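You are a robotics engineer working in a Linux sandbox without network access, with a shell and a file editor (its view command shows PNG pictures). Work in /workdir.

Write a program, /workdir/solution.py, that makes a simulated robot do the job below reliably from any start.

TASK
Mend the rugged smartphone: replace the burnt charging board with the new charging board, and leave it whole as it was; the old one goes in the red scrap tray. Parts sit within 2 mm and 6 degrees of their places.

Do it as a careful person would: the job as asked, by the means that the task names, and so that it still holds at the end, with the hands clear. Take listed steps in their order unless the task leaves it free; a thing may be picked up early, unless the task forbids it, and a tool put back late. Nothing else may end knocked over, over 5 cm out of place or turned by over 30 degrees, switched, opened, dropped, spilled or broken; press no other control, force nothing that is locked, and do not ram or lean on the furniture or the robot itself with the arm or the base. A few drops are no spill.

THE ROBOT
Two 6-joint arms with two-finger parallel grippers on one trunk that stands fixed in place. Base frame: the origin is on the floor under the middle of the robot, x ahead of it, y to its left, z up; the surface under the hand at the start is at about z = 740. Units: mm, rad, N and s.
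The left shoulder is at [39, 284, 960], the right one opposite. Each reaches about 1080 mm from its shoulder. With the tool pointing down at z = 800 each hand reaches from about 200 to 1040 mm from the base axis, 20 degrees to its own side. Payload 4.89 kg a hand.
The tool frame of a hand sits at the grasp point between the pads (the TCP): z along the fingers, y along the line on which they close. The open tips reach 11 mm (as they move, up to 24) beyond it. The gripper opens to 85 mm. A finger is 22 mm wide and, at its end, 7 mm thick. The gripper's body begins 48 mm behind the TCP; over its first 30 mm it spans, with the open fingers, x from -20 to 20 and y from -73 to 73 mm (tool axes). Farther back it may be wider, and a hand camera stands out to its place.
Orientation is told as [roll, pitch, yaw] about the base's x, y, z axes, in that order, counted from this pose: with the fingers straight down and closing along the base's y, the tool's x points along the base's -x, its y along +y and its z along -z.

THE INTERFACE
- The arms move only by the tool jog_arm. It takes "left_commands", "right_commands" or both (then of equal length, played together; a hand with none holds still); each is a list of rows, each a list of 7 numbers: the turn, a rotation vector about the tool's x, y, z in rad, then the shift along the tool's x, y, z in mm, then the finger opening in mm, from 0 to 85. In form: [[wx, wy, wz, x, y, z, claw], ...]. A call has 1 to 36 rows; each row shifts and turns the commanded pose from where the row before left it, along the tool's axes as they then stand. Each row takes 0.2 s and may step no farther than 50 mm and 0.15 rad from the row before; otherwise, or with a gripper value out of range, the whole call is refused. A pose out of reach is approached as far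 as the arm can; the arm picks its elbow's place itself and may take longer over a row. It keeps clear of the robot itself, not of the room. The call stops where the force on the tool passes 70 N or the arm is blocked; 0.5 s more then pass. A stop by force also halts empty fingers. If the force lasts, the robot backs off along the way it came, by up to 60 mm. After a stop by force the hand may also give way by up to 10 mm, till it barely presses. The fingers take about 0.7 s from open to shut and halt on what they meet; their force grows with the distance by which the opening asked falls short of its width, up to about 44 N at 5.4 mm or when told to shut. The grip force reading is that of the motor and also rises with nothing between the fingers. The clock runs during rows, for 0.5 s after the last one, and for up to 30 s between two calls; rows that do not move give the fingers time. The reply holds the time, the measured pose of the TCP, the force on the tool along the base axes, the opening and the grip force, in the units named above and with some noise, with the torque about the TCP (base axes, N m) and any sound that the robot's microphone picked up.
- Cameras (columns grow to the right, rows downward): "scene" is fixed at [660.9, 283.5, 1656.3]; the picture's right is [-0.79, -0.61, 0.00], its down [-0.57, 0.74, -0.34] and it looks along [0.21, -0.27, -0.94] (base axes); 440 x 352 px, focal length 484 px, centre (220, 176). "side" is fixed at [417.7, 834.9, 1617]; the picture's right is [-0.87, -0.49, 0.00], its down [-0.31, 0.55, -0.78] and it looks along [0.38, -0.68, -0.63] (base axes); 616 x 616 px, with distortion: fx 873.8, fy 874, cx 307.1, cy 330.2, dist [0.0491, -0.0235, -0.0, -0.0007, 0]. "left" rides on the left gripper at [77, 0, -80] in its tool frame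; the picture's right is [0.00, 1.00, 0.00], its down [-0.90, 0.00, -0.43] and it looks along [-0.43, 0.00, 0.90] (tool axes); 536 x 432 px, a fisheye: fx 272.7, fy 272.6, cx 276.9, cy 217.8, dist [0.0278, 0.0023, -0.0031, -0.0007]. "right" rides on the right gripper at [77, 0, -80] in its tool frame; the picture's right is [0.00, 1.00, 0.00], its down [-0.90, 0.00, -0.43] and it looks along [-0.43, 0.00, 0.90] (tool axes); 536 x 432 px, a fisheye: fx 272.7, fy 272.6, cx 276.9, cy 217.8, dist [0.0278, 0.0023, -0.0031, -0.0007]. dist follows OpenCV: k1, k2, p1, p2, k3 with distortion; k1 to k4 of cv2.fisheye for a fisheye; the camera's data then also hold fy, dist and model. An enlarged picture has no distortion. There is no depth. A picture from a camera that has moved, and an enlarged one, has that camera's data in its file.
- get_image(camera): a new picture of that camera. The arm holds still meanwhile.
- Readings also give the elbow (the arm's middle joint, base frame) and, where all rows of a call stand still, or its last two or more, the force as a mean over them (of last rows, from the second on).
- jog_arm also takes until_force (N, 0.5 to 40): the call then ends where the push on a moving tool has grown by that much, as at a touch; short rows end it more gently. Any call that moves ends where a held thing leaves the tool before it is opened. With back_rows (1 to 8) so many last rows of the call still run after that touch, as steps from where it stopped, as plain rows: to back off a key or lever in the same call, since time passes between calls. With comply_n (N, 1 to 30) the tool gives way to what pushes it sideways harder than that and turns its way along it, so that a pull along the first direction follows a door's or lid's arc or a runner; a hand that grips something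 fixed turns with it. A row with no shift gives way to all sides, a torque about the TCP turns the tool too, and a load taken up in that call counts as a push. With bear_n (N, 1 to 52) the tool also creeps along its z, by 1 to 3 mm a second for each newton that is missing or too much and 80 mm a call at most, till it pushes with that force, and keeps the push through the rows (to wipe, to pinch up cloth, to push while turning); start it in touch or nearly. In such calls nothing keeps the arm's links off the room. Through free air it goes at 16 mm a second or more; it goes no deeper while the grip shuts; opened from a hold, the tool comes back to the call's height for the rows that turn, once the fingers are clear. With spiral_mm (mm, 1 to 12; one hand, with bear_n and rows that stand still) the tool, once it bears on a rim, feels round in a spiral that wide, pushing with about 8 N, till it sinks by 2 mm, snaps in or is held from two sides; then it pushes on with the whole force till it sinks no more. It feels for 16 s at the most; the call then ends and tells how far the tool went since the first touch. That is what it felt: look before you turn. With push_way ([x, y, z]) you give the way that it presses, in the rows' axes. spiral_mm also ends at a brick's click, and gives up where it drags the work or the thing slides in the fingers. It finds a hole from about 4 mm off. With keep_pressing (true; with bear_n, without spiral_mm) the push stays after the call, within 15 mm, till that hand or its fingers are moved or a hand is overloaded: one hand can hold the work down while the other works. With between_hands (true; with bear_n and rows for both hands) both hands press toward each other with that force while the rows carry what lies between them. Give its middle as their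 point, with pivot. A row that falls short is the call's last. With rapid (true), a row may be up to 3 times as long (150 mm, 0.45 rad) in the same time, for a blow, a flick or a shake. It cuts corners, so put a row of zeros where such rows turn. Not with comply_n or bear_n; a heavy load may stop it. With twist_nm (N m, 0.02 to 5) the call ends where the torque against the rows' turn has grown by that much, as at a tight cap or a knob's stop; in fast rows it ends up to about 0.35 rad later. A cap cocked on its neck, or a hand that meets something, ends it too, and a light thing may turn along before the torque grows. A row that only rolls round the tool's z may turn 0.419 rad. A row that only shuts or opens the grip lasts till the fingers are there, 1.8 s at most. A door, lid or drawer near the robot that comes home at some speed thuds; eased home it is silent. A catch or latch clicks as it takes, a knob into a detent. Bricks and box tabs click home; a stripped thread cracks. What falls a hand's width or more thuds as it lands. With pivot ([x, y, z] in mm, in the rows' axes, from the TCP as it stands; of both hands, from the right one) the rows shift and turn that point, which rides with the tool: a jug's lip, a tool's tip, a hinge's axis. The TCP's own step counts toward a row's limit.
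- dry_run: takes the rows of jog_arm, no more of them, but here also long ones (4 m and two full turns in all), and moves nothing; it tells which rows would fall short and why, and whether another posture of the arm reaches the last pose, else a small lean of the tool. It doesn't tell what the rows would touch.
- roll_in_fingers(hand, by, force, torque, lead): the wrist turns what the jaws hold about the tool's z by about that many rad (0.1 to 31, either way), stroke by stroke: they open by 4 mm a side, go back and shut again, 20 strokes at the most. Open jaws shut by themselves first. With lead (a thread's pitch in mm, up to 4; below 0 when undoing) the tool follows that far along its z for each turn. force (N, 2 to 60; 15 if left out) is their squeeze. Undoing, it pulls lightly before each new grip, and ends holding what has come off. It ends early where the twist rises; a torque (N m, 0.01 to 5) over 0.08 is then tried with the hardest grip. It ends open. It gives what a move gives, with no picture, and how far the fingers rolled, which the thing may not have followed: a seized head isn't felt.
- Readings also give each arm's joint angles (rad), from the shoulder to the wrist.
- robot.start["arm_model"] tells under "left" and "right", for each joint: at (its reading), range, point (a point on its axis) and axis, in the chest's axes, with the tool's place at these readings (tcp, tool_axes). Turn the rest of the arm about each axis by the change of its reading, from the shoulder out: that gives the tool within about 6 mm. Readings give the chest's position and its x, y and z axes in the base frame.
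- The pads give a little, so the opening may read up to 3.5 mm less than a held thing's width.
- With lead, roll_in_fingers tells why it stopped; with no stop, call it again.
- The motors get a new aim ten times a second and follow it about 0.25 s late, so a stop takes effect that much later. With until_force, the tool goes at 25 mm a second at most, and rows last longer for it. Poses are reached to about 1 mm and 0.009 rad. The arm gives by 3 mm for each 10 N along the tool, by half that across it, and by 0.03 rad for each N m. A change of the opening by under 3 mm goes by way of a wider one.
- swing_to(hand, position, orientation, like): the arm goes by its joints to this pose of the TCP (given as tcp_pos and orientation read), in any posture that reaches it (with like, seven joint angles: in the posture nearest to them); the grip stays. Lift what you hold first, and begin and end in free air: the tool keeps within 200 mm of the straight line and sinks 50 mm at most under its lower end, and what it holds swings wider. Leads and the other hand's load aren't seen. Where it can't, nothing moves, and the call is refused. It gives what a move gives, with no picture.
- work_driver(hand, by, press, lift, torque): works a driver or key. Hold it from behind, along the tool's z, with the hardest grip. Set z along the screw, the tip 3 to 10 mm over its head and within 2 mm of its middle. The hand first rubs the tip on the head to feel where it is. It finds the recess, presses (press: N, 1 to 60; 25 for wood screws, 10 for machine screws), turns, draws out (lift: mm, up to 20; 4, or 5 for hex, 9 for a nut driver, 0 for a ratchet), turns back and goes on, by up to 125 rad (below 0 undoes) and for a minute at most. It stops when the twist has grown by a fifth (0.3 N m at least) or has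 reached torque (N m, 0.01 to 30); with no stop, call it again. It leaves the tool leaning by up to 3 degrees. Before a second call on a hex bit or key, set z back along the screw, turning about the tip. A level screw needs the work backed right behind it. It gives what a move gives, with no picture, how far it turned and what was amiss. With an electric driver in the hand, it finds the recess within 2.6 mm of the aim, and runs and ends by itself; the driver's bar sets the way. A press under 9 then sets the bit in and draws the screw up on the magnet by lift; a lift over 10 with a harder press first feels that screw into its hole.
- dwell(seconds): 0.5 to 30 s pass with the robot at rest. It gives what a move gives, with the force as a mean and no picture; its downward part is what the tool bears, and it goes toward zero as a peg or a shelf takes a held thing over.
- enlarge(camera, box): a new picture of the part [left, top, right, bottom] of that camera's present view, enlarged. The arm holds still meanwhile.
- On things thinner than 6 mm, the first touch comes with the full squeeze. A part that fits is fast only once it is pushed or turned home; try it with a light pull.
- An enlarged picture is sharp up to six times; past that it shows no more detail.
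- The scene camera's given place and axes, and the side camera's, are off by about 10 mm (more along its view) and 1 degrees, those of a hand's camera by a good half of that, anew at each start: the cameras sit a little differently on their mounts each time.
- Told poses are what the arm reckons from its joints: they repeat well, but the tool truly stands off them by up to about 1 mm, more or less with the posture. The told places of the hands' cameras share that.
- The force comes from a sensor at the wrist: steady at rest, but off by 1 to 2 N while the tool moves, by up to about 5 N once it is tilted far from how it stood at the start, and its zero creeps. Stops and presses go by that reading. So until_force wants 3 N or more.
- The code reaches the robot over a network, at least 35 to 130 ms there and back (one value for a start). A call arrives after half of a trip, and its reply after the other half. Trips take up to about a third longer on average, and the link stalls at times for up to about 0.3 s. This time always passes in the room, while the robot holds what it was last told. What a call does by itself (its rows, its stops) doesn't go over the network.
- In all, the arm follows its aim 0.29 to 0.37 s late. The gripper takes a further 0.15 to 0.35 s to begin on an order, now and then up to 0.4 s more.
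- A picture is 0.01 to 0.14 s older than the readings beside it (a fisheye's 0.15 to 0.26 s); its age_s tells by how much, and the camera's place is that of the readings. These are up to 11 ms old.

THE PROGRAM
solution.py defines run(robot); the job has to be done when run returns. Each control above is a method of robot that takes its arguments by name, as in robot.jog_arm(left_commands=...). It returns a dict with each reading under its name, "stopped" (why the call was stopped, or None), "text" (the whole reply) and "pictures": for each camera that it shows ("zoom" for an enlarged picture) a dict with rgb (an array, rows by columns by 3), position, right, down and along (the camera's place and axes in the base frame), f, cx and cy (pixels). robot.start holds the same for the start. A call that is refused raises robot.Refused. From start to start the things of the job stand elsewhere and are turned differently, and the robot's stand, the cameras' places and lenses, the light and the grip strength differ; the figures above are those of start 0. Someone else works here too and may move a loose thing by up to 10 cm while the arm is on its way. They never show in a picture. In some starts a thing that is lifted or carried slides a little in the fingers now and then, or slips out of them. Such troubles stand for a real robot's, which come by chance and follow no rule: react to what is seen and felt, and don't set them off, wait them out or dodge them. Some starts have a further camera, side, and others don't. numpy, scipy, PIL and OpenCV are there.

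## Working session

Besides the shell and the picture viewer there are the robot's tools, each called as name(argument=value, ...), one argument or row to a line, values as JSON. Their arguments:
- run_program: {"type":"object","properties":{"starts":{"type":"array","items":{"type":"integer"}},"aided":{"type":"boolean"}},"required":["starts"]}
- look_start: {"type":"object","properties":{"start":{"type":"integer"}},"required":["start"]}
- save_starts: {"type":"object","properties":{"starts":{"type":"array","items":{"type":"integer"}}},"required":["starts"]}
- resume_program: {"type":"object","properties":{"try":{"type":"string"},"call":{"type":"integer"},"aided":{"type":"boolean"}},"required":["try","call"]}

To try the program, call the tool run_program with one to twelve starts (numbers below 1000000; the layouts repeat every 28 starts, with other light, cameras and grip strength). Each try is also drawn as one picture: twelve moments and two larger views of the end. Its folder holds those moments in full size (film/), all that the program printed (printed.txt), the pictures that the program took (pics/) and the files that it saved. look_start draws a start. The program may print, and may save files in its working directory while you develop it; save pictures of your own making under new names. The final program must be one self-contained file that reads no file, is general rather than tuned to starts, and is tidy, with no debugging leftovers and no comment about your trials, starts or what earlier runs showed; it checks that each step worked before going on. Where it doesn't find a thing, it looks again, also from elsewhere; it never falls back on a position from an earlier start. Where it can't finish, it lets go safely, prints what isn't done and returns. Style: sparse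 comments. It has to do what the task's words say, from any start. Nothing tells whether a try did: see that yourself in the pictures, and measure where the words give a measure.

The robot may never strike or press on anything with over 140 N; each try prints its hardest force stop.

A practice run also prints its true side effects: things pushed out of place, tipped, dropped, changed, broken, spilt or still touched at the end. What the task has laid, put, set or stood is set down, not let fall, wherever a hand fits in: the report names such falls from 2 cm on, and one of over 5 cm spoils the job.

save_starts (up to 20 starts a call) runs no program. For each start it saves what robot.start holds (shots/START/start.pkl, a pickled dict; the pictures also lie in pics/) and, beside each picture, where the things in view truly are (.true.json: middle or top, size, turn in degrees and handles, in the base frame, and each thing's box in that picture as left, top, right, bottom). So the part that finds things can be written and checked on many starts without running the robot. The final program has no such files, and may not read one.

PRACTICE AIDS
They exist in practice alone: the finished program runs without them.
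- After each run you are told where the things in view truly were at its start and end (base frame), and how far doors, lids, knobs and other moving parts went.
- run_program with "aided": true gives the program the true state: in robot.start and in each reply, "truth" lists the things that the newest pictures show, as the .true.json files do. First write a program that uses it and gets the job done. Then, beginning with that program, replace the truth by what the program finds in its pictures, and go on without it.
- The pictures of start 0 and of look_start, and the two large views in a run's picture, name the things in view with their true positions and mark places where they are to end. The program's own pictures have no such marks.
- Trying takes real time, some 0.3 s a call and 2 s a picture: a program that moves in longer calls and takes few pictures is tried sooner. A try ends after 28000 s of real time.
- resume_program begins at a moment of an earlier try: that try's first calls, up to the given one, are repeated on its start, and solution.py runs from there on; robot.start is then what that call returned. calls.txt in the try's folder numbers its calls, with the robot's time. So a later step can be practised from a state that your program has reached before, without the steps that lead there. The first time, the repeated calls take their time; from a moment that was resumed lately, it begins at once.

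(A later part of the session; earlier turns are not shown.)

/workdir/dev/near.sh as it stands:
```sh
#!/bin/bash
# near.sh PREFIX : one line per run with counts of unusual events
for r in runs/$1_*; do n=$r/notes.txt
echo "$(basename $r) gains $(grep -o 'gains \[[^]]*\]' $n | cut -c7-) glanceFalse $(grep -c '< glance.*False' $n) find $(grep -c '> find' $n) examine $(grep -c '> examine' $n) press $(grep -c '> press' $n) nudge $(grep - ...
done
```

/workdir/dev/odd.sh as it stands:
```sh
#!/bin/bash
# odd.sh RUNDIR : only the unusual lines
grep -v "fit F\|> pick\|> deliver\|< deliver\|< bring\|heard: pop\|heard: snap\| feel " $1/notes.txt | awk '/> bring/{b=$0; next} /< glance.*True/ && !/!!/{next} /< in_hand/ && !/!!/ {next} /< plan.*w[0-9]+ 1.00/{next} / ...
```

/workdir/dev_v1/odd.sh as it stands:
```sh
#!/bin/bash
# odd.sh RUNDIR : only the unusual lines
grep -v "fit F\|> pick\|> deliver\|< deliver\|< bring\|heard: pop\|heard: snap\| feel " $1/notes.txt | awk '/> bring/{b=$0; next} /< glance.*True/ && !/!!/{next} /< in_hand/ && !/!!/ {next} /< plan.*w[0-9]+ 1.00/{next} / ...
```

run_program(
  starts=[2001,2002,2003,2004,2005,2006,2007,2008,2009,2010,2011,2012],
  aided=true,
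)

```text
start 2001: the program ran to its end; ended at 592 s after 366 calls; force stops 0; side effects: none; picture: runs/035_start2001/film.png
truly, at the start (base frame, mm): charging board middle [694.0, -9.0, 753.0], turned -53.0 degrees; back cover middle [837.0, 100.0, 774.0], turned -90.0 degrees; rugged phone frame middle [837.0, 100.0, 763.0], turned -90.0 degrees; camera module middle [878.0, 112.0, 768.0], turned -90.0 degrees; corner guard middle [897.0, 123.0, 774.0], turned -90.0 degrees; corner guard middle [897.0, 77.0, 774.0], turned -90.0 degrees; corner guard middle [777.0, 123.0, 774.0], turned -90.0 degrees; corner guard middle [777.0, 77.0, 774.0], turned -90.0 degrees; red scrap tray top [962.0, -70.0, 744.0], turned -90.0 degrees; spares rest middle [694.0, -9.0, 745.0], turned -53.0 degrees; cover rest middle [797.0, 345.0, 745.0], turned -90.0 degrees; yellow lead middle [731.0, -467.0, 742.0]
truly, at the end (base frame, mm): phone battery middle [831.0, 100.0, 761.0], turned -90.0 degrees; charging board middle [788.0, 100.0, 762.0], turned -90.0 degrees; back cover middle [837.0, 99.0, 774.0], turned -90.0 degrees; rugged phone frame middle [837.0, 100.0, 763.0], turned -90.0 degrees; main board middle [876.0, 100.0, 761.0], turned -90.0 degrees; camera module middle [878.0, 112.0, 768.0], turned -90.0 degrees; loudspeaker middle [784.0, 100.0, 766.0], turned -90.0 degrees; link cable middle [830.0, 95.0, 767.0], turned -90.0 degrees; corner guard middle [897.0, 123.0, 774.0], turned -90.0 degrees; corner guard middle [897.0, 77.0, 774.0], turned -90.0 degrees; corner guard middle [777.0, 123.0, 774.0], turned -90.0 degrees; corner guard middle [777.0, 77.0, 774.0], turned -90.0 degrees; burnt charging board middle [962.0, -70.0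, 746.0], turned -100.0 degrees; red scrap tray top [962.0, -70.0, 744.0], turned -90.0 degrees; scrap tray middle [962.0, -70.0, 752.0], turned -90.0 degrees; pin block middle [872.0, -90.0, 745.0], turned -90.0 degrees
Done: the new charging board is in, the phone is closed and the burnt board is in the scrap tray.
calls 366 t 591.5 cpu 43 drops 0

start 2002: the program ran to its end; ended at 590 s after 357 calls; force stops 0; side effects: none; picture: runs/035_start2002/film.png
truly, at the start (base frame, mm): charging board middle [799.0, -73.0, 753.0], turned -66.0 degrees; back cover middle [837.0, 100.0, 774.0], turned -90.0 degrees; rugged phone frame middle [837.0, 100.0, 763.0], turned -90.0 degrees; camera module middle [878.0, 112.0, 768.0], turned -90.0 degrees; corner guard middle [897.0, 123.0, 774.0], turned -90.0 degrees; corner guard middle [897.0, 77.0, 774.0], turned -90.0 degrees; corner guard middle [777.0, 123.0, 774.0], turned -90.0 degrees; corner guard middle [777.0, 77.0, 774.0], turned -90.0 degrees; red scrap tray top [962.0, -70.0, 744.0], turned -90.0 degrees; cover rest middle [797.0, 345.0, 745.0], turned -90.0 degrees; spares rest middle [799.0, -73.0, 745.0], turned -66.0 degrees; pin block middle [872.0, -90.0, 745.0], turned -90.0 degrees
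truly, at the end (base frame, mm): phone battery middle [831.0, 100.0, 761.0], turned -90.0 degrees; charging board middle [788.0, 100.0, 762.0], turned -90.0 degrees; back cover middle [837.0, 100.0, 774.0], turned -90.0 degrees; rugged phone frame middle [837.0, 100.0, 763.0], turned -90.0 degrees; main board middle [876.0, 100.0, 761.0], turned -90.0 degrees; camera module middle [878.0, 112.0, 768.0], turned -90.0 degrees; loudspeaker middle [784.0, 100.0, 766.0], turned -90.0 degrees; link cable middle [830.0, 95.0, 767.0], turned -90.0 degrees; corner guard middle [897.0, 123.0, 774.0], turned -90.0 degrees; corner guard middle [897.0, 77.0, 774.0], turned -90.0 degrees; corner guard middle [777.0, 123.0, 774.0], turned -90.0 degrees; corner guard middle [777.0, 77.0, 774.0], turned -90.0 degrees; burnt charging board middle [962.0, -70.0, 746.0], turned -100.0 degrees; red scrap tray top [962.0, -70.0, 744.0], turned -90.0 degrees; scrap tray middle [962.0, -70.0, 752.0], turned -90.0 degrees; pin block middle [872.0, -90.0, 745.0], turned -90.0 degrees
Done: the new charging board is in, the phone is closed and the burnt board is in the scrap tray.
calls 357 t 589.6 cpu 46 drops 0

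start 2003: the program ran to its end; ended at 567 s after 351 calls; force stops 0; side effects: none; picture: runs/035_start2003/film.png
truly, at the start (base frame, mm): charging board middle [616.0, -2.0, 753.0], turned -56.0 degrees; back cover middle [787.0, 100.0, 774.0], turned -90.0 degrees; rugged phone frame middle [787.0, 100.0, 763.0], turned -90.0 degrees; camera module middle [828.0, 112.0, 768.0], turned -90.0 degrees; corner guard middle [847.0, 123.0, 774.0], turned -90.0 degrees; corner guard middle [847.0, 77.0, 774.0], turned -90.0 degrees; corner guard middle [727.0, 123.0, 774.0], turned -90.0 degrees; corner guard middle [727.0, 77.0, 774.0], turned -90.0 degrees; red scrap tray top [912.0, -70.0, 744.0], turned -90.0 degrees; cover rest middle [747.0, 345.0, 745.0], turned -90.0 degrees; spares rest middle [616.0, -2.0, 745.0], turned -56.0 degrees; pin block middle [822.0, -90.0, 745.0], turned -90.0 degrees
truly, at the end (base frame, mm): phone battery middle [781.0, 100.0, 761.0], turned -90.0 degrees; charging board middle [738.0, 100.0, 762.0], turned -90.0 degrees; back cover middle [787.0, 100.0, 774.0], turned -90.0 degrees; rugged phone frame middle [787.0, 100.0, 763.0], turned -90.0 degrees; main board middle [826.0, 100.0, 761.0], turned -90.0 degrees; camera module middle [828.0, 112.0, 768.0], turned -90.0 degrees; loudspeaker middle [734.0, 100.0, 766.0], turned -90.0 degrees; link cable middle [780.0, 95.0, 767.0], turned -90.0 degrees; corner guard middle [847.0, 123.0, 774.0], turned -90.0 degrees; corner guard middle [847.0, 77.0, 774.0], turned -90.0 degrees; corner guard middle [727.0, 123.0, 774.0], turned -90.0 degrees; corner guard middle [727.0, 77.0, 774.0], turned -90.0 degrees; burnt charging board middle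 [911.0, -70.0, 746.0], turned -90.0 degrees; red scrap tray top [912.0, -70.0, 744.0], turned -90.0 degrees; scrap tray middle [912.0, -70.0, 752.0], turned -90.0 degrees; pin block middle [822.0, -90.0, 745.0], turned -90.0 degrees
Done: the new charging board is in, the phone is closed and the burnt board is in the scrap tray.
calls 351 t 566.6 cpu 31 drops 0

start 2004: the program ran to its end; ended at 657 s after 414 calls; force stops 0; side effects: none; picture: runs/035_start2004/film.png
truly, at the start (base frame, mm): charging board middle [729.0, -54.0, 753.0], turned -84.0 degrees; back cover middle [837.0, 100.0, 774.0], turned -90.0 degrees; rugged phone frame middle [837.0, 100.0, 763.0], turned -90.0 degrees; camera module middle [878.0, 112.0, 768.0], turned -90.0 degrees; corner guard middle [897.0, 123.0, 774.0], turned -90.0 degrees; corner guard middle [897.0, 77.0, 774.0], turned -90.0 degrees; corner guard middle [777.0, 123.0, 774.0], turned -90.0 degrees; corner guard middle [777.0, 77.0, 774.0], turned -90.0 degrees; red scrap tray top [962.0, -70.0, 744.0], turned -90.0 degrees; cover rest middle [797.0, 345.0, 745.0], turned -90.0 degrees; spares rest middle [729.0, -54.0, 745.0], turned -84.0 degrees; yellow lead middle [731.0, -467.0, 742.0]
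truly, at the end (base frame, mm): phone battery middle [831.0, 100.0, 761.0], turned -90.0 degrees; charging board middle [788.0, 100.0, 762.0], turned -90.0 degrees; back cover middle [837.0, 100.0, 774.0], turned -90.0 degrees; rugged phone frame middle [837.0, 100.0, 763.0], turned -90.0 degrees; main board middle [876.0, 100.0, 761.0], turned -90.0 degrees; camera module middle [878.0, 112.0, 768.0], turned -90.0 degrees; loudspeaker middle [784.0, 100.0, 766.0], turned -90.0 degrees; link cable middle [830.0, 95.0, 767.0], turned -90.0 degrees; corner guard middle [897.0, 123.0, 774.0], turned -90.0 degrees; corner guard middle [897.0, 77.0, 774.0], turned -90.0 degrees; corner guard middle [777.0, 123.0, 774.0], turned -90.0 degrees; corner guard middle [777.0, 77.0, 774.0], turned -90.0 degrees; burnt charging board middle [963.0, -70.0, 746.0], turned -100.0 degrees; red scrap tray top [962.0, -70.0, 744.0], turned -90.0 degrees; leaflet middle [1123.0, 75.0, 873.0], turned -88.0 degrees; scrap tray middle [962.0, -70.0, 752.0], turned -90.0 degrees
Done: the new charging board is in, the phone is closed and the burnt board is in the scrap tray.
calls 414 t 657.3 cpu 60 drops 0

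start 2005: the program ran to its end; ended at 703 s after 438 calls; force stops 0; side effects: none; picture: runs/035_start2005/film.png
truly, at the start (base frame, mm): charging board middle [715.0, -2.0, 753.0], turned -112.0 degrees; back cover middle [787.0, 150.0, 774.0], turned -90.0 degrees; rugged phone frame middle [787.0, 150.0, 763.0], turned -90.0 degrees; camera module middle [828.0, 162.0, 768.0], turned -90.0 degrees; corner guard middle [847.0, 173.0, 774.0], turned -90.0 degrees; corner guard middle [847.0, 127.0, 774.0], turned -90.0 degrees; corner guard middle [727.0, 173.0, 774.0], turned -90.0 degrees; corner guard middle [727.0, 127.0, 774.0], turned -90.0 degrees; red scrap tray top [912.0, -20.0, 744.0], turned -90.0 degrees; cover rest middle [747.0, 395.0, 745.0], turned -90.0 degrees; spares rest middle [715.0, -2.0, 745.0], turned -112.0 degrees; pin block middle [822.0, -40.0, 745.0], turned -90.0 degrees
truly, at the end (base frame, mm): phone battery middle [781.0, 150.0, 761.0], turned -90.0 degrees; charging board middle [738.0, 150.0, 762.0], turned -90.0 degrees; back cover middle [787.0, 150.0, 774.0], turned -90.0 degrees; rugged phone frame middle [787.0, 150.0, 763.0], turned -90.0 degrees; main board middle [826.0, 150.0, 761.0], turned -90.0 degrees; camera module middle [828.0, 162.0, 768.0], turned -90.0 degrees; loudspeaker middle [734.0, 150.0, 766.0], turned -90.0 degrees; link cable middle [780.0, 145.0, 767.0], turned -90.0 degrees; corner guard middle [847.0, 173.0, 774.0], turned -90.0 degrees; corner guard middle [847.0, 127.0, 774.0], turned -90.0 degrees; corner guard middle [727.0, 173.0, 774.0], turned -90.0 degrees; corner guard middle [727.0, 127.0, 774.0], turned -91.0 degrees; burnt charging board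 middle [912.0, -20.0, 746.0], turned -90.0 degrees; red scrap tray top [912.0, -20.0, 744.0], turned -90.0 degrees; scrap tray middle [912.0, -20.0, 752.0], turned -90.0 degrees; pin block middle [822.0, -40.0, 745.0], turned -90.0 degrees
Done: the new charging board is in, the phone is closed and the burnt board is in the scrap tray.
calls 438 t 703.4 cpu 54 drops 0

start 2006: the program ran to its end; ended at 554 s after 357 calls; force stops 0; side effects: none; picture: runs/035_start2006/film.png
truly, at the start (base frame, mm): charging board middle [604.0, -9.0, 753.0], turned -74.0 degrees; back cover middle [737.0, 100.0, 774.0], turned -90.0 degrees; rugged phone frame middle [737.0, 100.0, 763.0], turned -90.0 degrees; camera module middle [778.0, 112.0, 768.0], turned -90.0 degrees; corner guard middle [797.0, 123.0, 774.0], turned -90.0 degrees; corner guard middle [797.0, 77.0, 774.0], turned -90.0 degrees; corner guard middle [677.0, 123.0, 774.0], turned -90.0 degrees; corner guard middle [677.0, 77.0, 774.0], turned -90.0 degrees; red scrap tray top [862.0, -70.0, 744.0], turned -90.0 degrees; cover rest middle [697.0, 345.0, 745.0], turned -90.0 degrees; spares rest middle [604.0, -9.0, 745.0], turned -74.0 degrees; pin block middle [772.0, -90.0, 745.0], turned -90.0 degrees
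truly, at the end (base frame, mm): phone battery middle [731.0, 100.0, 761.0], turned -90.0 degrees; charging board middle [688.0, 100.0, 762.0], turned -90.0 degrees; back cover middle [737.0, 100.0, 774.0], turned -90.0 degrees; rugged phone frame middle [737.0, 100.0, 763.0], turned -90.0 degrees; main board middle [775.0, 100.0, 761.0], turned -90.0 degrees; camera module middle [778.0, 112.0, 768.0], turned -90.0 degrees; loudspeaker middle [683.0, 100.0, 766.0], turned -90.0 degrees; link cable middle [730.0, 95.0, 767.0], turned -90.0 degrees; corner guard middle [797.0, 123.0, 774.0], turned -90.0 degrees; corner guard middle [797.0, 77.0, 774.0], turned -90.0 degrees; corner guard middle [677.0, 123.0, 774.0], turned -90.0 degrees; corner guard middle [677.0, 77.0, 774.0], turned -90.0 degrees; burnt charging board middle [862.0, -70.0, 746.0], turned -90.0 degrees; red scrap tray top [862.0, -70.0, 744.0], turned -90.0 degrees; scrap tray middle [862.0, -70.0, 752.0], turned -90.0 degrees; pin block middle [772.0, -90.0, 745.0], turned -90.0 degrees
Done: the new charging board is in, the phone is closed and the burnt board is in the scrap tray.
calls 357 t 553.8 cpu 32 drops 0

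start 2007: the program ran to its end; ended at 602 s after 389 calls; force stops 0; side effects: none; picture: runs/035_start2007/film.png
truly, at the start (base frame, mm): charging board middle [649.0, 1.0, 753.0], turned -91.0 degrees; back cover middle [787.0, 100.0, 774.0], turned -90.0 degrees; rugged phone frame middle [787.0, 100.0, 763.0], turned -90.0 degrees; camera module middle [828.0, 112.0, 768.0], turned -90.0 degrees; corner guard middle [847.0, 123.0, 774.0], turned -90.0 degrees; corner guard middle [847.0, 77.0, 774.0], turned -90.0 degrees; corner guard middle [727.0, 123.0, 774.0], turned -90.0 degrees; corner guard middle [727.0, 77.0, 774.0], turned -90.0 degrees; red scrap tray top [912.0, -70.0, 744.0], turned -90.0 degrees; cover rest middle [747.0, 345.0, 745.0], turned -90.0 degrees; spares rest middle [649.0, 1.0, 745.0], turned -91.0 degrees; pin block middle [822.0, -90.0, 745.0], turned -90.0 degrees; yellow lead middle [681.0, -467.0, 742.0]; yellow small plug middle [799.0, -444.0, 744.0], turned -90.0 degrees; scrap tray middle [912.0, -70.0, 752.0], turned -90.0 degrees; yellow wide plug middle [799.0, -492.0, 744.0], turned -90.0 degrees
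truly, at the end (base frame, mm): phone battery middle [781.0, 100.0, 761.0], turned -90.0 degrees; charging board middle [738.0, 100.0, 762.0], turned -90.0 degrees; back cover middle [787.0, 100.0, 774.0], turned -90.0 degrees; rugged phone frame middle [787.0, 100.0, 763.0], turned -90.0 degrees; main board middle [826.0, 100.0, 761.0], turned -90.0 degrees; camera module middle [828.0, 112.0, 768.0], turned -90.0 degrees; loudspeaker middle [734.0, 100.0, 766.0], turned -90.0 degrees; link cable middle [780.0, 95.0, 767.0], turned -90.0 degrees; corner guard middle [847.0, 123.0, 774.0], turned -90.0 degrees; corner guard middle [847.0, 77.0, 774.0], turned -90.0 degrees; corner guard middle [727.0, 123.0, 774.0], turned -90.0 degrees; corner guard middle [727.0, 77.0, 774.0], turned -90.0 degrees; burnt charging board middle [911.0, -71.0, 746.0], turned -90.0 degrees; red scrap tray top [912.0, -70.0, 744.0], turned -90.0 degrees; scrap tray middle [912.0, -70.0, 752.0], turned -90.0 degrees; pin block middle [822.0, -90.0, 745.0], turned -90.0 degrees
Done: the new charging board is in, the phone is closed and the burnt board is in the scrap tray.
calls 389 t 602.0 cpu 33 drops 0

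start 2008: the program ran to its end; ended at 566 s after 358 calls; force stops 0; side effects: none; picture: runs/035_start2008/film.png
truly, at the start (base frame, mm): charging board middle [639.0, 66.0, 753.0], turned -83.0 degrees; back cover middle [787.0, 150.0, 774.0], turned -90.0 degrees; rugged phone frame middle [787.0, 150.0, 763.0], turned -90.0 degrees; camera module middle [828.0, 162.0, 768.0], turned -90.0 degrees; corner guard middle [847.0, 173.0, 774.0], turned -90.0 degrees; corner guard middle [847.0, 127.0, 774.0], turned -90.0 degrees; corner guard middle [727.0, 173.0, 774.0], turned -90.0 degrees; corner guard middle [727.0, 127.0, 774.0], turned -90.0 degrees; red scrap tray top [912.0, -20.0, 744.0], turned -90.0 degrees; pin block middle [822.0, -40.0, 745.0], turned -90.0 degrees; spares rest middle [639.0, 66.0, 745.0], turned -83.0 degrees; scrap tray middle [912.0, -20.0, 752.0], turned -90.0 degrees; yellow lead middle [681.0, -417.0, 742.0]; yellow small plug middle [799.0, -394.0, 744.0], turned -90.0 degrees; cover rest middle [747.0, 395.0, 745.0], turned -90.0 degrees; loan phone middle [926.0, -355.0, 773.0], turned -90.0 degrees
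truly, at the end (base frame, mm): phone battery middle [781.0, 150.0, 761.0], turned -90.0 degrees; charging board middle [738.0, 150.0, 762.0], turned -90.0 degrees; back cover middle [787.0, 150.0, 774.0], turned -90.0 degrees; rugged phone frame middle [787.0, 150.0, 763.0], turned -90.0 degrees; main board middle [826.0, 150.0, 761.0], turned -90.0 degrees; camera module middle [828.0, 162.0, 768.0], turned -90.0 degrees; loudspeaker middle [734.0, 150.0, 766.0], turned -90.0 degrees; link cable middle [780.0, 145.0, 767.0], turned -90.0 degrees; corner guard middle [847.0, 173.0, 774.0], turned -91.0 degrees; corner guard middle [847.0, 127.0, 774.0], turned -90.0 degrees; corner guard middle [727.0, 173.0, 774.0], turned -90.0 degrees; corner guard middle [727.0, 127.0, 774.0], turned -91.0 degrees; burnt charging board middle [912.0, -20.0, 746.0], turned -90.0 degrees; red scrap tray top [912.0, -20.0, 744.0], turned -90.0 degrees; scrap tray middle [912.0, -20.0, 752.0], turned -90.0 degrees; pin block middle [822.0, -40.0, 745.0], turned -90.0 degrees
Done: the new charging board is in, the phone is closed and the burnt board is in the scrap tray.
calls 358 t 565.8 cpu 33 drops 0

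start 2009: the program ran to its end; ended at 639 s after 403 calls; force stops 0; side effects: none; picture: runs/035_start2009/film.png
truly, at the start (base frame, mm): charging board middle [689.0, 102.0, 753.0], turned -78.0 degrees; back cover middle [837.0, 200.0, 774.0], turned -90.0 degrees; rugged phone frame middle [837.0, 200.0, 763.0], turned -90.0 degrees; camera module middle [878.0, 212.0, 768.0], turned -90.0 degrees; corner guard middle [897.0, 223.0, 774.0], turned -90.0 degrees; corner guard middle [897.0, 177.0, 774.0], turned -90.0 degrees; corner guard middle [777.0, 223.0, 774.0], turned -90.0 degrees; corner guard middle [777.0, 177.0, 774.0], turned -90.0 degrees; red scrap tray top [962.0, 30.0, 744.0], turned -90.0 degrees; spares rest middle [689.0, 102.0, 745.0], turned -78.0 degrees; cover rest middle [797.0, 445.0, 745.0], turned -90.0 degrees; pin block middle [872.0, 10.0, 745.0], turned -90.0 degrees; yellow lead middle [731.0, -367.0, 742.0]
truly, at the end (base frame, mm): phone battery middle [831.0, 200.0, 761.0], turned -90.0 degrees; charging board middle [788.0, 200.0, 762.0], turned -90.0 degrees; back cover middle [837.0, 199.0, 774.0], turned -90.0 degrees; rugged phone frame middle [837.0, 200.0, 763.0], turned -90.0 degrees; main board middle [876.0, 200.0, 761.0], turned -90.0 degrees; camera module middle [878.0, 212.0, 768.0], turned -90.0 degrees; loudspeaker middle [784.0, 200.0, 766.0], turned -90.0 degrees; link cable middle [830.0, 195.0, 767.0], turned -90.0 degrees; corner guard middle [897.0, 223.0, 774.0], turned -90.0 degrees; corner guard middle [897.0, 177.0, 774.0], turned -90.0 degrees; corner guard middle [777.0, 223.0, 774.0], turned -90.0 degrees; corner guard middle [777.0, 177.0, 774.0], turned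 -90.0 degrees; burnt charging board middle [961.0, 30.0, 746.0], turned -90.0 degrees; red scrap tray top [962.0, 30.0, 744.0], turned -90.0 degrees; scrap tray middle [962.0, 30.0, 752.0], turned -90.0 degrees; pin block middle [872.0, 10.0, 745.0], turned -90.0 degrees
Done: the new charging board is in, the phone is closed and the burnt board is in the scrap tray.
calls 403 t 639.4 cpu 33 drops 0

start 2010: the program ran to its end; ended at 598 s after 367 calls; force stops 0; side effects: none; picture: runs/035_start2010/film.png
truly, at the start (base frame, mm): charging board middle [807.0, 16.0, 753.0], turned -92.0 degrees; back cover middle [837.0, 100.0, 774.0], turned -90.0 degrees; rugged phone frame middle [837.0, 100.0, 763.0], turned -90.0 degrees; camera module middle [878.0, 112.0, 768.0], turned -90.0 degrees; corner guard middle [897.0, 123.0, 774.0], turned -90.0 degrees; corner guard middle [897.0, 77.0, 774.0], turned -90.0 degrees; corner guard middle [777.0, 123.0, 774.0], turned -90.0 degrees; corner guard middle [777.0, 77.0, 774.0], turned -90.0 degrees; red scrap tray top [962.0, -70.0, 744.0], turned -90.0 degrees; cover rest middle [797.0, 345.0, 745.0], turned -90.0 degrees; pin block middle [872.0, -90.0, 745.0], turned -90.0 degrees; spares rest middle [807.0, 16.0, 745.0], turned -92.0 degrees; yellow lead middle [731.0, -467.0, 742.0]
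truly, at the end (base frame, mm): phone battery middle [831.0, 100.0, 761.0], turned -90.0 degrees; charging board middle [788.0, 100.0, 762.0], turned -90.0 degrees; back cover middle [837.0, 100.0, 774.0], turned -90.0 degrees; rugged phone frame middle [837.0, 100.0, 763.0], turned -90.0 degrees; main board middle [876.0, 100.0, 761.0], turned -90.0 degrees; camera module middle [878.0, 112.0, 768.0], turned -90.0 degrees; loudspeaker middle [784.0, 100.0, 766.0], turned -90.0 degrees; link cable middle [830.0, 95.0, 767.0], turned -90.0 degrees; corner guard middle [897.0, 123.0, 774.0], turned -90.0 degrees; corner guard middle [897.0, 77.0, 774.0], turned -90.0 degrees; corner guard middle [777.0, 123.0, 774.0], turned -90.0 degrees; corner guard middle [777.0, 77.0, 774.0], turned -90.0 degrees; burnt charging board middle [962.0, -70.0, 746.0], turned -100.0 degrees; red scrap tray top [962.0, -70.0, 744.0], turned -90.0 degrees; spares rest middle [807.0, 16.0, 745.0], turned -92.0 degrees; scrap tray middle [962.0, -70.0, 752.0], turned -90.0 degrees
Done: the new charging board is in, the phone is closed and the burnt board is in the scrap tray.
calls 367 t 597.9 cpu 45 drops 0

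start 2011: the program ran to its end; ended at 830 s after 505 calls; force stops 0; side effects: none; picture: runs/035_start2011/film.png
truly, at the start (base frame, mm): charging board middle [719.0, 0.0, 753.0], turned -84.0 degrees; back cover middle [837.0, 100.0, 774.0], turned -90.0 degrees; rugged phone frame middle [837.0, 100.0, 763.0], turned -90.0 degrees; camera module middle [878.0, 112.0, 768.0], turned -90.0 degrees; corner guard middle [897.0, 123.0, 774.0], turned -90.0 degrees; corner guard middle [897.0, 77.0, 774.0], turned -90.0 degrees; corner guard middle [777.0, 123.0, 774.0], turned -90.0 degrees; corner guard middle [777.0, 77.0, 774.0], turned -90.0 degrees; red scrap tray top [962.0, -70.0, 744.0], turned -90.0 degrees; cover rest middle [797.0, 345.0, 745.0], turned -90.0 degrees; yellow lead middle [731.0, -467.0, 742.0]; spares rest middle [719.0, 0.0, 745.0], turned -84.0 degrees; yellow small plug middle [849.0, -444.0, 744.0], turned -90.0 degrees; pin block middle [872.0, -90.0, 745.0], turned -90.0 degrees; yellow wide plug middle [849.0, -492.0, 744.0], turned -90.0 degrees
truly, at the end (base frame, mm): phone battery middle [831.0, 100.0, 761.0], turned -90.0 degrees; charging board middle [788.0, 100.0, 762.0], turned -90.0 degrees; back cover middle [837.0, 100.0, 774.0], turned -90.0 degrees; rugged phone frame middle [837.0, 100.0, 763.0], turned -90.0 degrees; main board middle [876.0, 100.0, 761.0], turned -90.0 degrees; camera module middle [878.0, 112.0, 768.0], turned -90.0 degrees; loudspeaker middle [784.0, 100.0, 766.0], turned -90.0 degrees; link cable middle [830.0, 95.0, 767.0], turned -90.0 degrees; corner guard middle [897.0, 123.0, 774.0], turned -90.0 degrees; corner guard middle [897.0, 77.0, 774.0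], turned -90.0 degrees; corner guard middle [777.0, 123.0, 774.0], turned -90.0 degrees; corner guard middle [777.0, 77.0, 774.0], turned -89.0 degrees; burnt charging board middle [962.0, -71.0, 746.0], turned -100.0 degrees; red scrap tray top [962.0, -70.0, 744.0], turned -90.0 degrees; scrap tray middle [962.0, -70.0, 752.0], turned -90.0 degrees; pin block middle [872.0, -91.0, 745.0], turned -90.0 degrees
Done: the new charging board is in, the phone is closed and the burnt board is in the scrap tray.
calls 505 t 829.8 cpu 67 drops 0

start 2012: the program ran to its end; ended at 567 s after 345 calls; force stops 0; side effects: none; picture: runs/035_start2012/film.png
truly, at the start (base frame, mm): charging board middle [677.0, 26.0, 753.0], turned -67.0 degrees; back cover middle [787.0, 100.0, 774.0], turned -90.0 degrees; rugged phone frame middle [787.0, 100.0, 763.0], turned -90.0 degrees; camera module middle [828.0, 112.0, 768.0], turned -90.0 degrees; corner guard middle [847.0, 123.0, 774.0], turned -90.0 degrees; corner guard middle [847.0, 77.0, 774.0], turned -90.0 degrees; corner guard middle [727.0, 123.0, 774.0], turned -90.0 degrees; corner guard middle [727.0, 77.0, 774.0], turned -90.0 degrees; red scrap tray top [912.0, -70.0, 744.0], turned -90.0 degrees; cover rest middle [747.0, 345.0, 745.0], turned -90.0 degrees; spares rest middle [677.0, 26.0, 745.0], turned -67.0 degrees; pin block middle [822.0, -90.0, 745.0], turned -90.0 degrees; purple shorts middle [717.0, 759.0, 774.0], its own corners (two of the hem, then the upper outer ends) [[633.0, 700.0, 745.0], [717.0, 678.0, 745.0], [811.0, 751.0, 763.0], [776.0, 712.0, 745.0]], the middle of its top edge [827.0, 782.0, 746.0], 19% lying open
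truly, at the end (base frame, mm): phone battery middle [781.0, 100.0, 761.0], turned -90.0 degrees; charging board middle [738.0, 100.0, 762.0], turned -90.0 degrees; back cover middle [787.0, 100.0, 774.0], turned -90.0 degrees; rugged phone frame middle [787.0, 100.0, 763.0], turned -90.0 degrees; main board middle [826.0, 100.0, 761.0], turned -90.0 degrees; camera module middle [828.0, 112.0, 768.0], turned -90.0 degrees; loudspeaker middle [734.0, 100.0, 766.0], turned -90.0 degrees; link cable middle [780.0, 95.0, 767.0], turned -90.0 degrees; corner guard middle [847.0, 123.0, 774.0], turned -90.0 degrees; corner guard middle [847.0, 77.0, 774.0], turned -91.0 degrees; corner guard middle [727.0, 123.0, 774.0], turned -90.0 degrees; corner guard middle [727.0, 77.0, 774.0], turned -90.0 degrees; burnt charging board middle [911.0, -70.0, 746.0], turned -90.0 degrees; red scrap tray top [912.0, -70.0, 744.0], turned -90.0 degrees; scrap tray middle [912.0, -70.0, 752.0], turned -90.0 degrees; pin block middle [822.0, -90.0, 745.0], turned -90.0 degrees
Done: the new charging board is in, the phone is closed and the burnt board is in the scrap tray.
calls 345 t 567.0 cpu 43 drops 0
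```

```bash
cd /workdir; dev/near.sh 035; grep -h " feel " runs/035_*/notes.txt | awk '{print $5,$6,$7}' | sed 's/ [0-9]$//; s/ True//; s/ False//' | sort | uniq -c; for s in 2011 2005 2004; do echo == $s; dev/odd.sh runs/035_start$s 180 | grep -v "identify\|guesses" | awk '$2>90' | sed 's/  */ /g' | cut -d' ' -f3,5-; done
```

```text
035_start2001 gains [0.93 1.   1.05] glanceFalse 0 find 0 examine 5 press 0 nudge 0 failpick 0 feels 16 picks 16 upset 0 bigerr 1
035_start2002 gains [1. 1. 1.] glanceFalse 0 find 0 examine 5 press 0 nudge 0 failpick 0 feels 18 picks 16 upset 0 bigerr 0
035_start2003 gains [0.95 1.   1.05] glanceFalse 0 find 0 examine 4 press 0 nudge 0 failpick 0 feels 16 picks 16 upset 0 bigerr 0
035_start2004 gains [1.05 1.   0.99] glanceFalse 0 find 0 examine 7 press 1 nudge 0 failpick 0 feels 19 picks 16 upset 0 bigerr 0
035_start2005 gains [0.98 1.   1.01] glanceFalse 0 find 2 examine 6 press 0 nudge 0 failpick 0 feels 20 picks 19 upset 2 bigerr 0
035_start2006 gains [1.09 1.   0.92] glanceFalse 0 find 0 examine 4 press 0 nudge 0 failpick 0 feels 17 picks 16 upset 0 bigerr 0
035_start2007 gains [1.01 1.   0.95] glanceFalse 0 find 0 examine 4 press 0 nudge 0 failpick 0 feels 21 picks 16 upset 0 bigerr 0
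035_start2008 gains [0.95 1.   1.09] glanceFalse 0 find 0 examine 4 press 0 nudge 0 failpick 0 feels 16 picks 16 upset 0 bigerr 0
035_start2009 gains [0.86 1.   1.07] glanceFalse 0 find 0 examine 4 press 0 nudge 0 failpick 0 feels 21 picks 16 upset 0 bigerr 0
035_start2010 gains [1.06 1.   0.9 ] glanceFalse 0 find 0 examine 5 press 0 nudge 0 failpick 0 feels 16 picks 16 upset 0 bigerr 0
035_start2011 gains [1.1 1.  1. ] glanceFalse 2 find 0 examine 9 press 1 nudge 0 failpick 0 feels 30 picks 18 upset 0 bigerr 2
035_start2012 gains [0.94 1.   1.07] glanceFalse 0 find 0 examine 6 press 0 nudge 0 failpick 0 feels 16 picks 16 upset 0 bigerr 0
     50 back cover
     12 burnt charging board
     97 corner guard
     24 link cable
     12 loudspeaker dz
     12 loudspeaker snap
     19 new charging board
== 2011
205.0 > bring back cover P(cover rest)
243.3 < free_spots link cable ([883.2 223.1 0.0|0 0 0] [832.2 217.1 0.0|0 0 0] [796.2 -16.9 0.0|0 0 0]) 
243.3 > bring link cable P(mat)
275.0 < free_spots loudspeaker ([817.2 1.1 0.0|0 0 0] [808.2 202.1 0.0|0 0 0] [757.2 202.1 0.0|0 0 0]) 
305.9 > bring burnt charging board P(scrap tray)
334.3 > examine burnt charging board [961.9 -71.3 747.8|-2 -17 -10]
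346.8 < examine F([961.5 -71.8 744.6|0 0 -10] sh0.99 sc173) [961.5 -71.8 744.6|0 0 -10] err [-0.5, -0.8, 1.1] true [962.0, -71.0, 746.0] yaw -10.0 tilt 0 (mine -10 0
453.7 > bring back cover P(phone)
519.6 < glance back cover False [836.9 99.7 769.6|0 0 0] !!err [-0.1, -1.3, -2.4] true [837.0, 101.0, 777.0] yaw 0.0 tilt 0 (mine 0 0) 
519.6 > examine back cover [836.9 99.7 769.6|0 0 0]
533.1 < examine F([837.1 100.1 773.0|-1 0 0] sh0.79 sc150) [837.1 100.1 773.0|-1 0 0] err [0.1, -0.8, 1.0] true [837.0, 101.0, 777.0] yaw 0.0 tilt 0 (mine 0 1) cpu 4
601.7 < glance back cover False [836.9 99.7 769.6|0 0 0] !!err [-0.1, -1.3, -2.4] true [837.0, 101.0, 777.0] yaw 0.0 tilt 4 (mine 0 0) 
601.7 > examine back cover [836.9 99.7 769.6|0 0 0]
615.4 < examine F([836.9 99.6 772.7|-4 1 -0] sh0.93 sc234) [836.9 99.6 772.7|-4 1 -0] err [-0.0, -1.1, 0.7] true [837.0, 101.0, 777.0] yaw 0.0 tilt 4 (mine -0 4) cpu
722.3 > bring corner guard 2 P(phone)
748.9 > examine corner guard 2 [898.5 121.8 772.6|0 -0 -0]
762.8 < examine F([897.8 122.1 773.7|0 -0 0] sh1.00 sc82) [897.8 122.1 773.7|0 -0 0] err [-0.3, -0.9, 0.2] true [898.0, 123.0, 775.0] yaw 0.0 tilt 0 (mine 0 0) cpu 5
762.8 > press corner guard 2
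778.1 < press 
778.1 > examine corner guard 2 [897.8 122.1 773.7|0 -0 0]
791.9 < examine F([897.4 122.2 772.2|-0 0 -1] sh1.00 sc81) [897.4 122.2 772.2|-0 0 -1] err [0.4, -0.8, -0.3] true [897.0, 123.0, 774.0] yaw 0.0 tilt 0 (mine -1 0) cp
== 2005
205.9 > bring back cover P(cover rest)
248.0 < free_spots link cable ([827.0 270.8 0.0|0 0 0] [776.0 267.8 0.0|0 0 0] [725.0 267.8 0.0|0 0 0]) 
248.0 > bring link cable P(mat)
280.8 < free_spots loudspeaker ([767.0 51.8 0.0|0 0 0] [749.0 249.8 0.0|0 0 0] [698.0 249.8 0.0|0 0 0]) 
416.3 > bring back cover P(phone)
434.9 . the held thing left the tool; the commanded pose is now the [754.2, 346.9, 804.9] [-0.5, -0.3, -0.3] 0.0
434.9 x deliver Upset()
434.9 > set_aside back cover
434.9 < set_aside 
434.9 > find back cover [749.5, 379.0, 767.8]
440.7 > examine back cover [747.2 394.8 750.2|-1 -0 0]
459.6 < examine F([747.1 394.8 750.4|-0 -0 0] sh1.00 sc260) [747.1 394.8 750.4|-0 -0 0] err [0.1, -0.2, -0.6] true [747.0, 395.0, 756.0] yaw 0.0 tilt 0 (mine 0 0) 
459.6 < find [747.1 394.8 750.4|-0 -0 0] err [0.1, -0.2, -0.6] true [747.0, 395.0, 756.0] yaw 0.0 tilt 0 (mine 0 0) cpu 9.8
479.6 . the held thing left the tool; the commanded pose is now the [769.7, 250.8, 804.9] [-0.6, -1.7, 0.6] 0.0
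479.6 x deliver Upset()
479.6 > set_aside back cover
479.6 < set_aside 
479.6 > find back cover [762.5, 296.8, 787.5]
485.4 > examine back cover [757.8 327.9 748.9|17 -0 1]
504.9 < examine F([757.8 327.7 748.8|17 -0 1] sh0.96 sc231) [757.8 327.7 748.8|17 -0 1] err [-0.2, 0.3, -0.4] true [758.0, 326.0, 754.0] yaw 1.0 tilt 17 (mine 1 17
504.9 < find [757.8 327.7 748.8|17 -0 1] err [-0.2, 0.3, -0.4] true [758.0, 326.0, 754.0] yaw 1.0 tilt 17 (mine 1 17) cpu 11.0
514.0 < free_spots back cover () 
== 2004
194.4 > bring back cover P(cover rest)
233.1 < free_spots link cable ([882.5 223.8 0.0|0 0 0] [825.5 217.8 0.0|0 0 0] [795.5 -16.2 0.0|0 0 0]) 
233.1 > bring link cable P(mat)
267.5 < free_spots loudspeaker ([816.5 1.8 0.0|0 0 0] [804.5 202.8 0.0|0 0 0] [765.5 1.8 0.0|0 0 0]) 
295.7 > bring burnt charging board P(scrap tray)
327.7 > examine burnt charging board [961.5 -70.1 746.7|-2 -17 -10]
339.7 < examine F([962.0 -70.0 743.4|0 0 -9] sh0.99 sc173) [962.0 -70.0 743.4|0 0 -9] err [-1.0, -0.0, -0.1] true [963.0, -70.0, 746.0] yaw -10.0 tilt 0 (mine -9 0) 
577.5 > bring corner guard 1 P(phone)
606.2 > examine corner guard 1 [897.6 76.6 771.9|0 0 -0]
619.5 < examine F([897.1 76.6 772.8|-1 0 0] sh0.95 sc74) [897.1 76.6 772.8|-1 0 0] err [-0.9, -0.4, -0.7] true [898.0, 77.0, 775.0] yaw 0.0 tilt 0 (mine 0 1) cpu 6.4
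619.5 > press corner guard 1
635.3 < press 
635.3 > examine corner guard 1 [897.1 76.6 772.8|-1 0 0]
648.7 < examine F([896.8 76.6 771.7|-1 -0 -0] sh0.99 sc77) [896.8 76.6 771.7|-1 -0 -0] err [-0.2, -0.4, -0.8] true [897.0, 77.0, 774.0] yaw 0.0 tilt 0 (mine -0 1) cp
```

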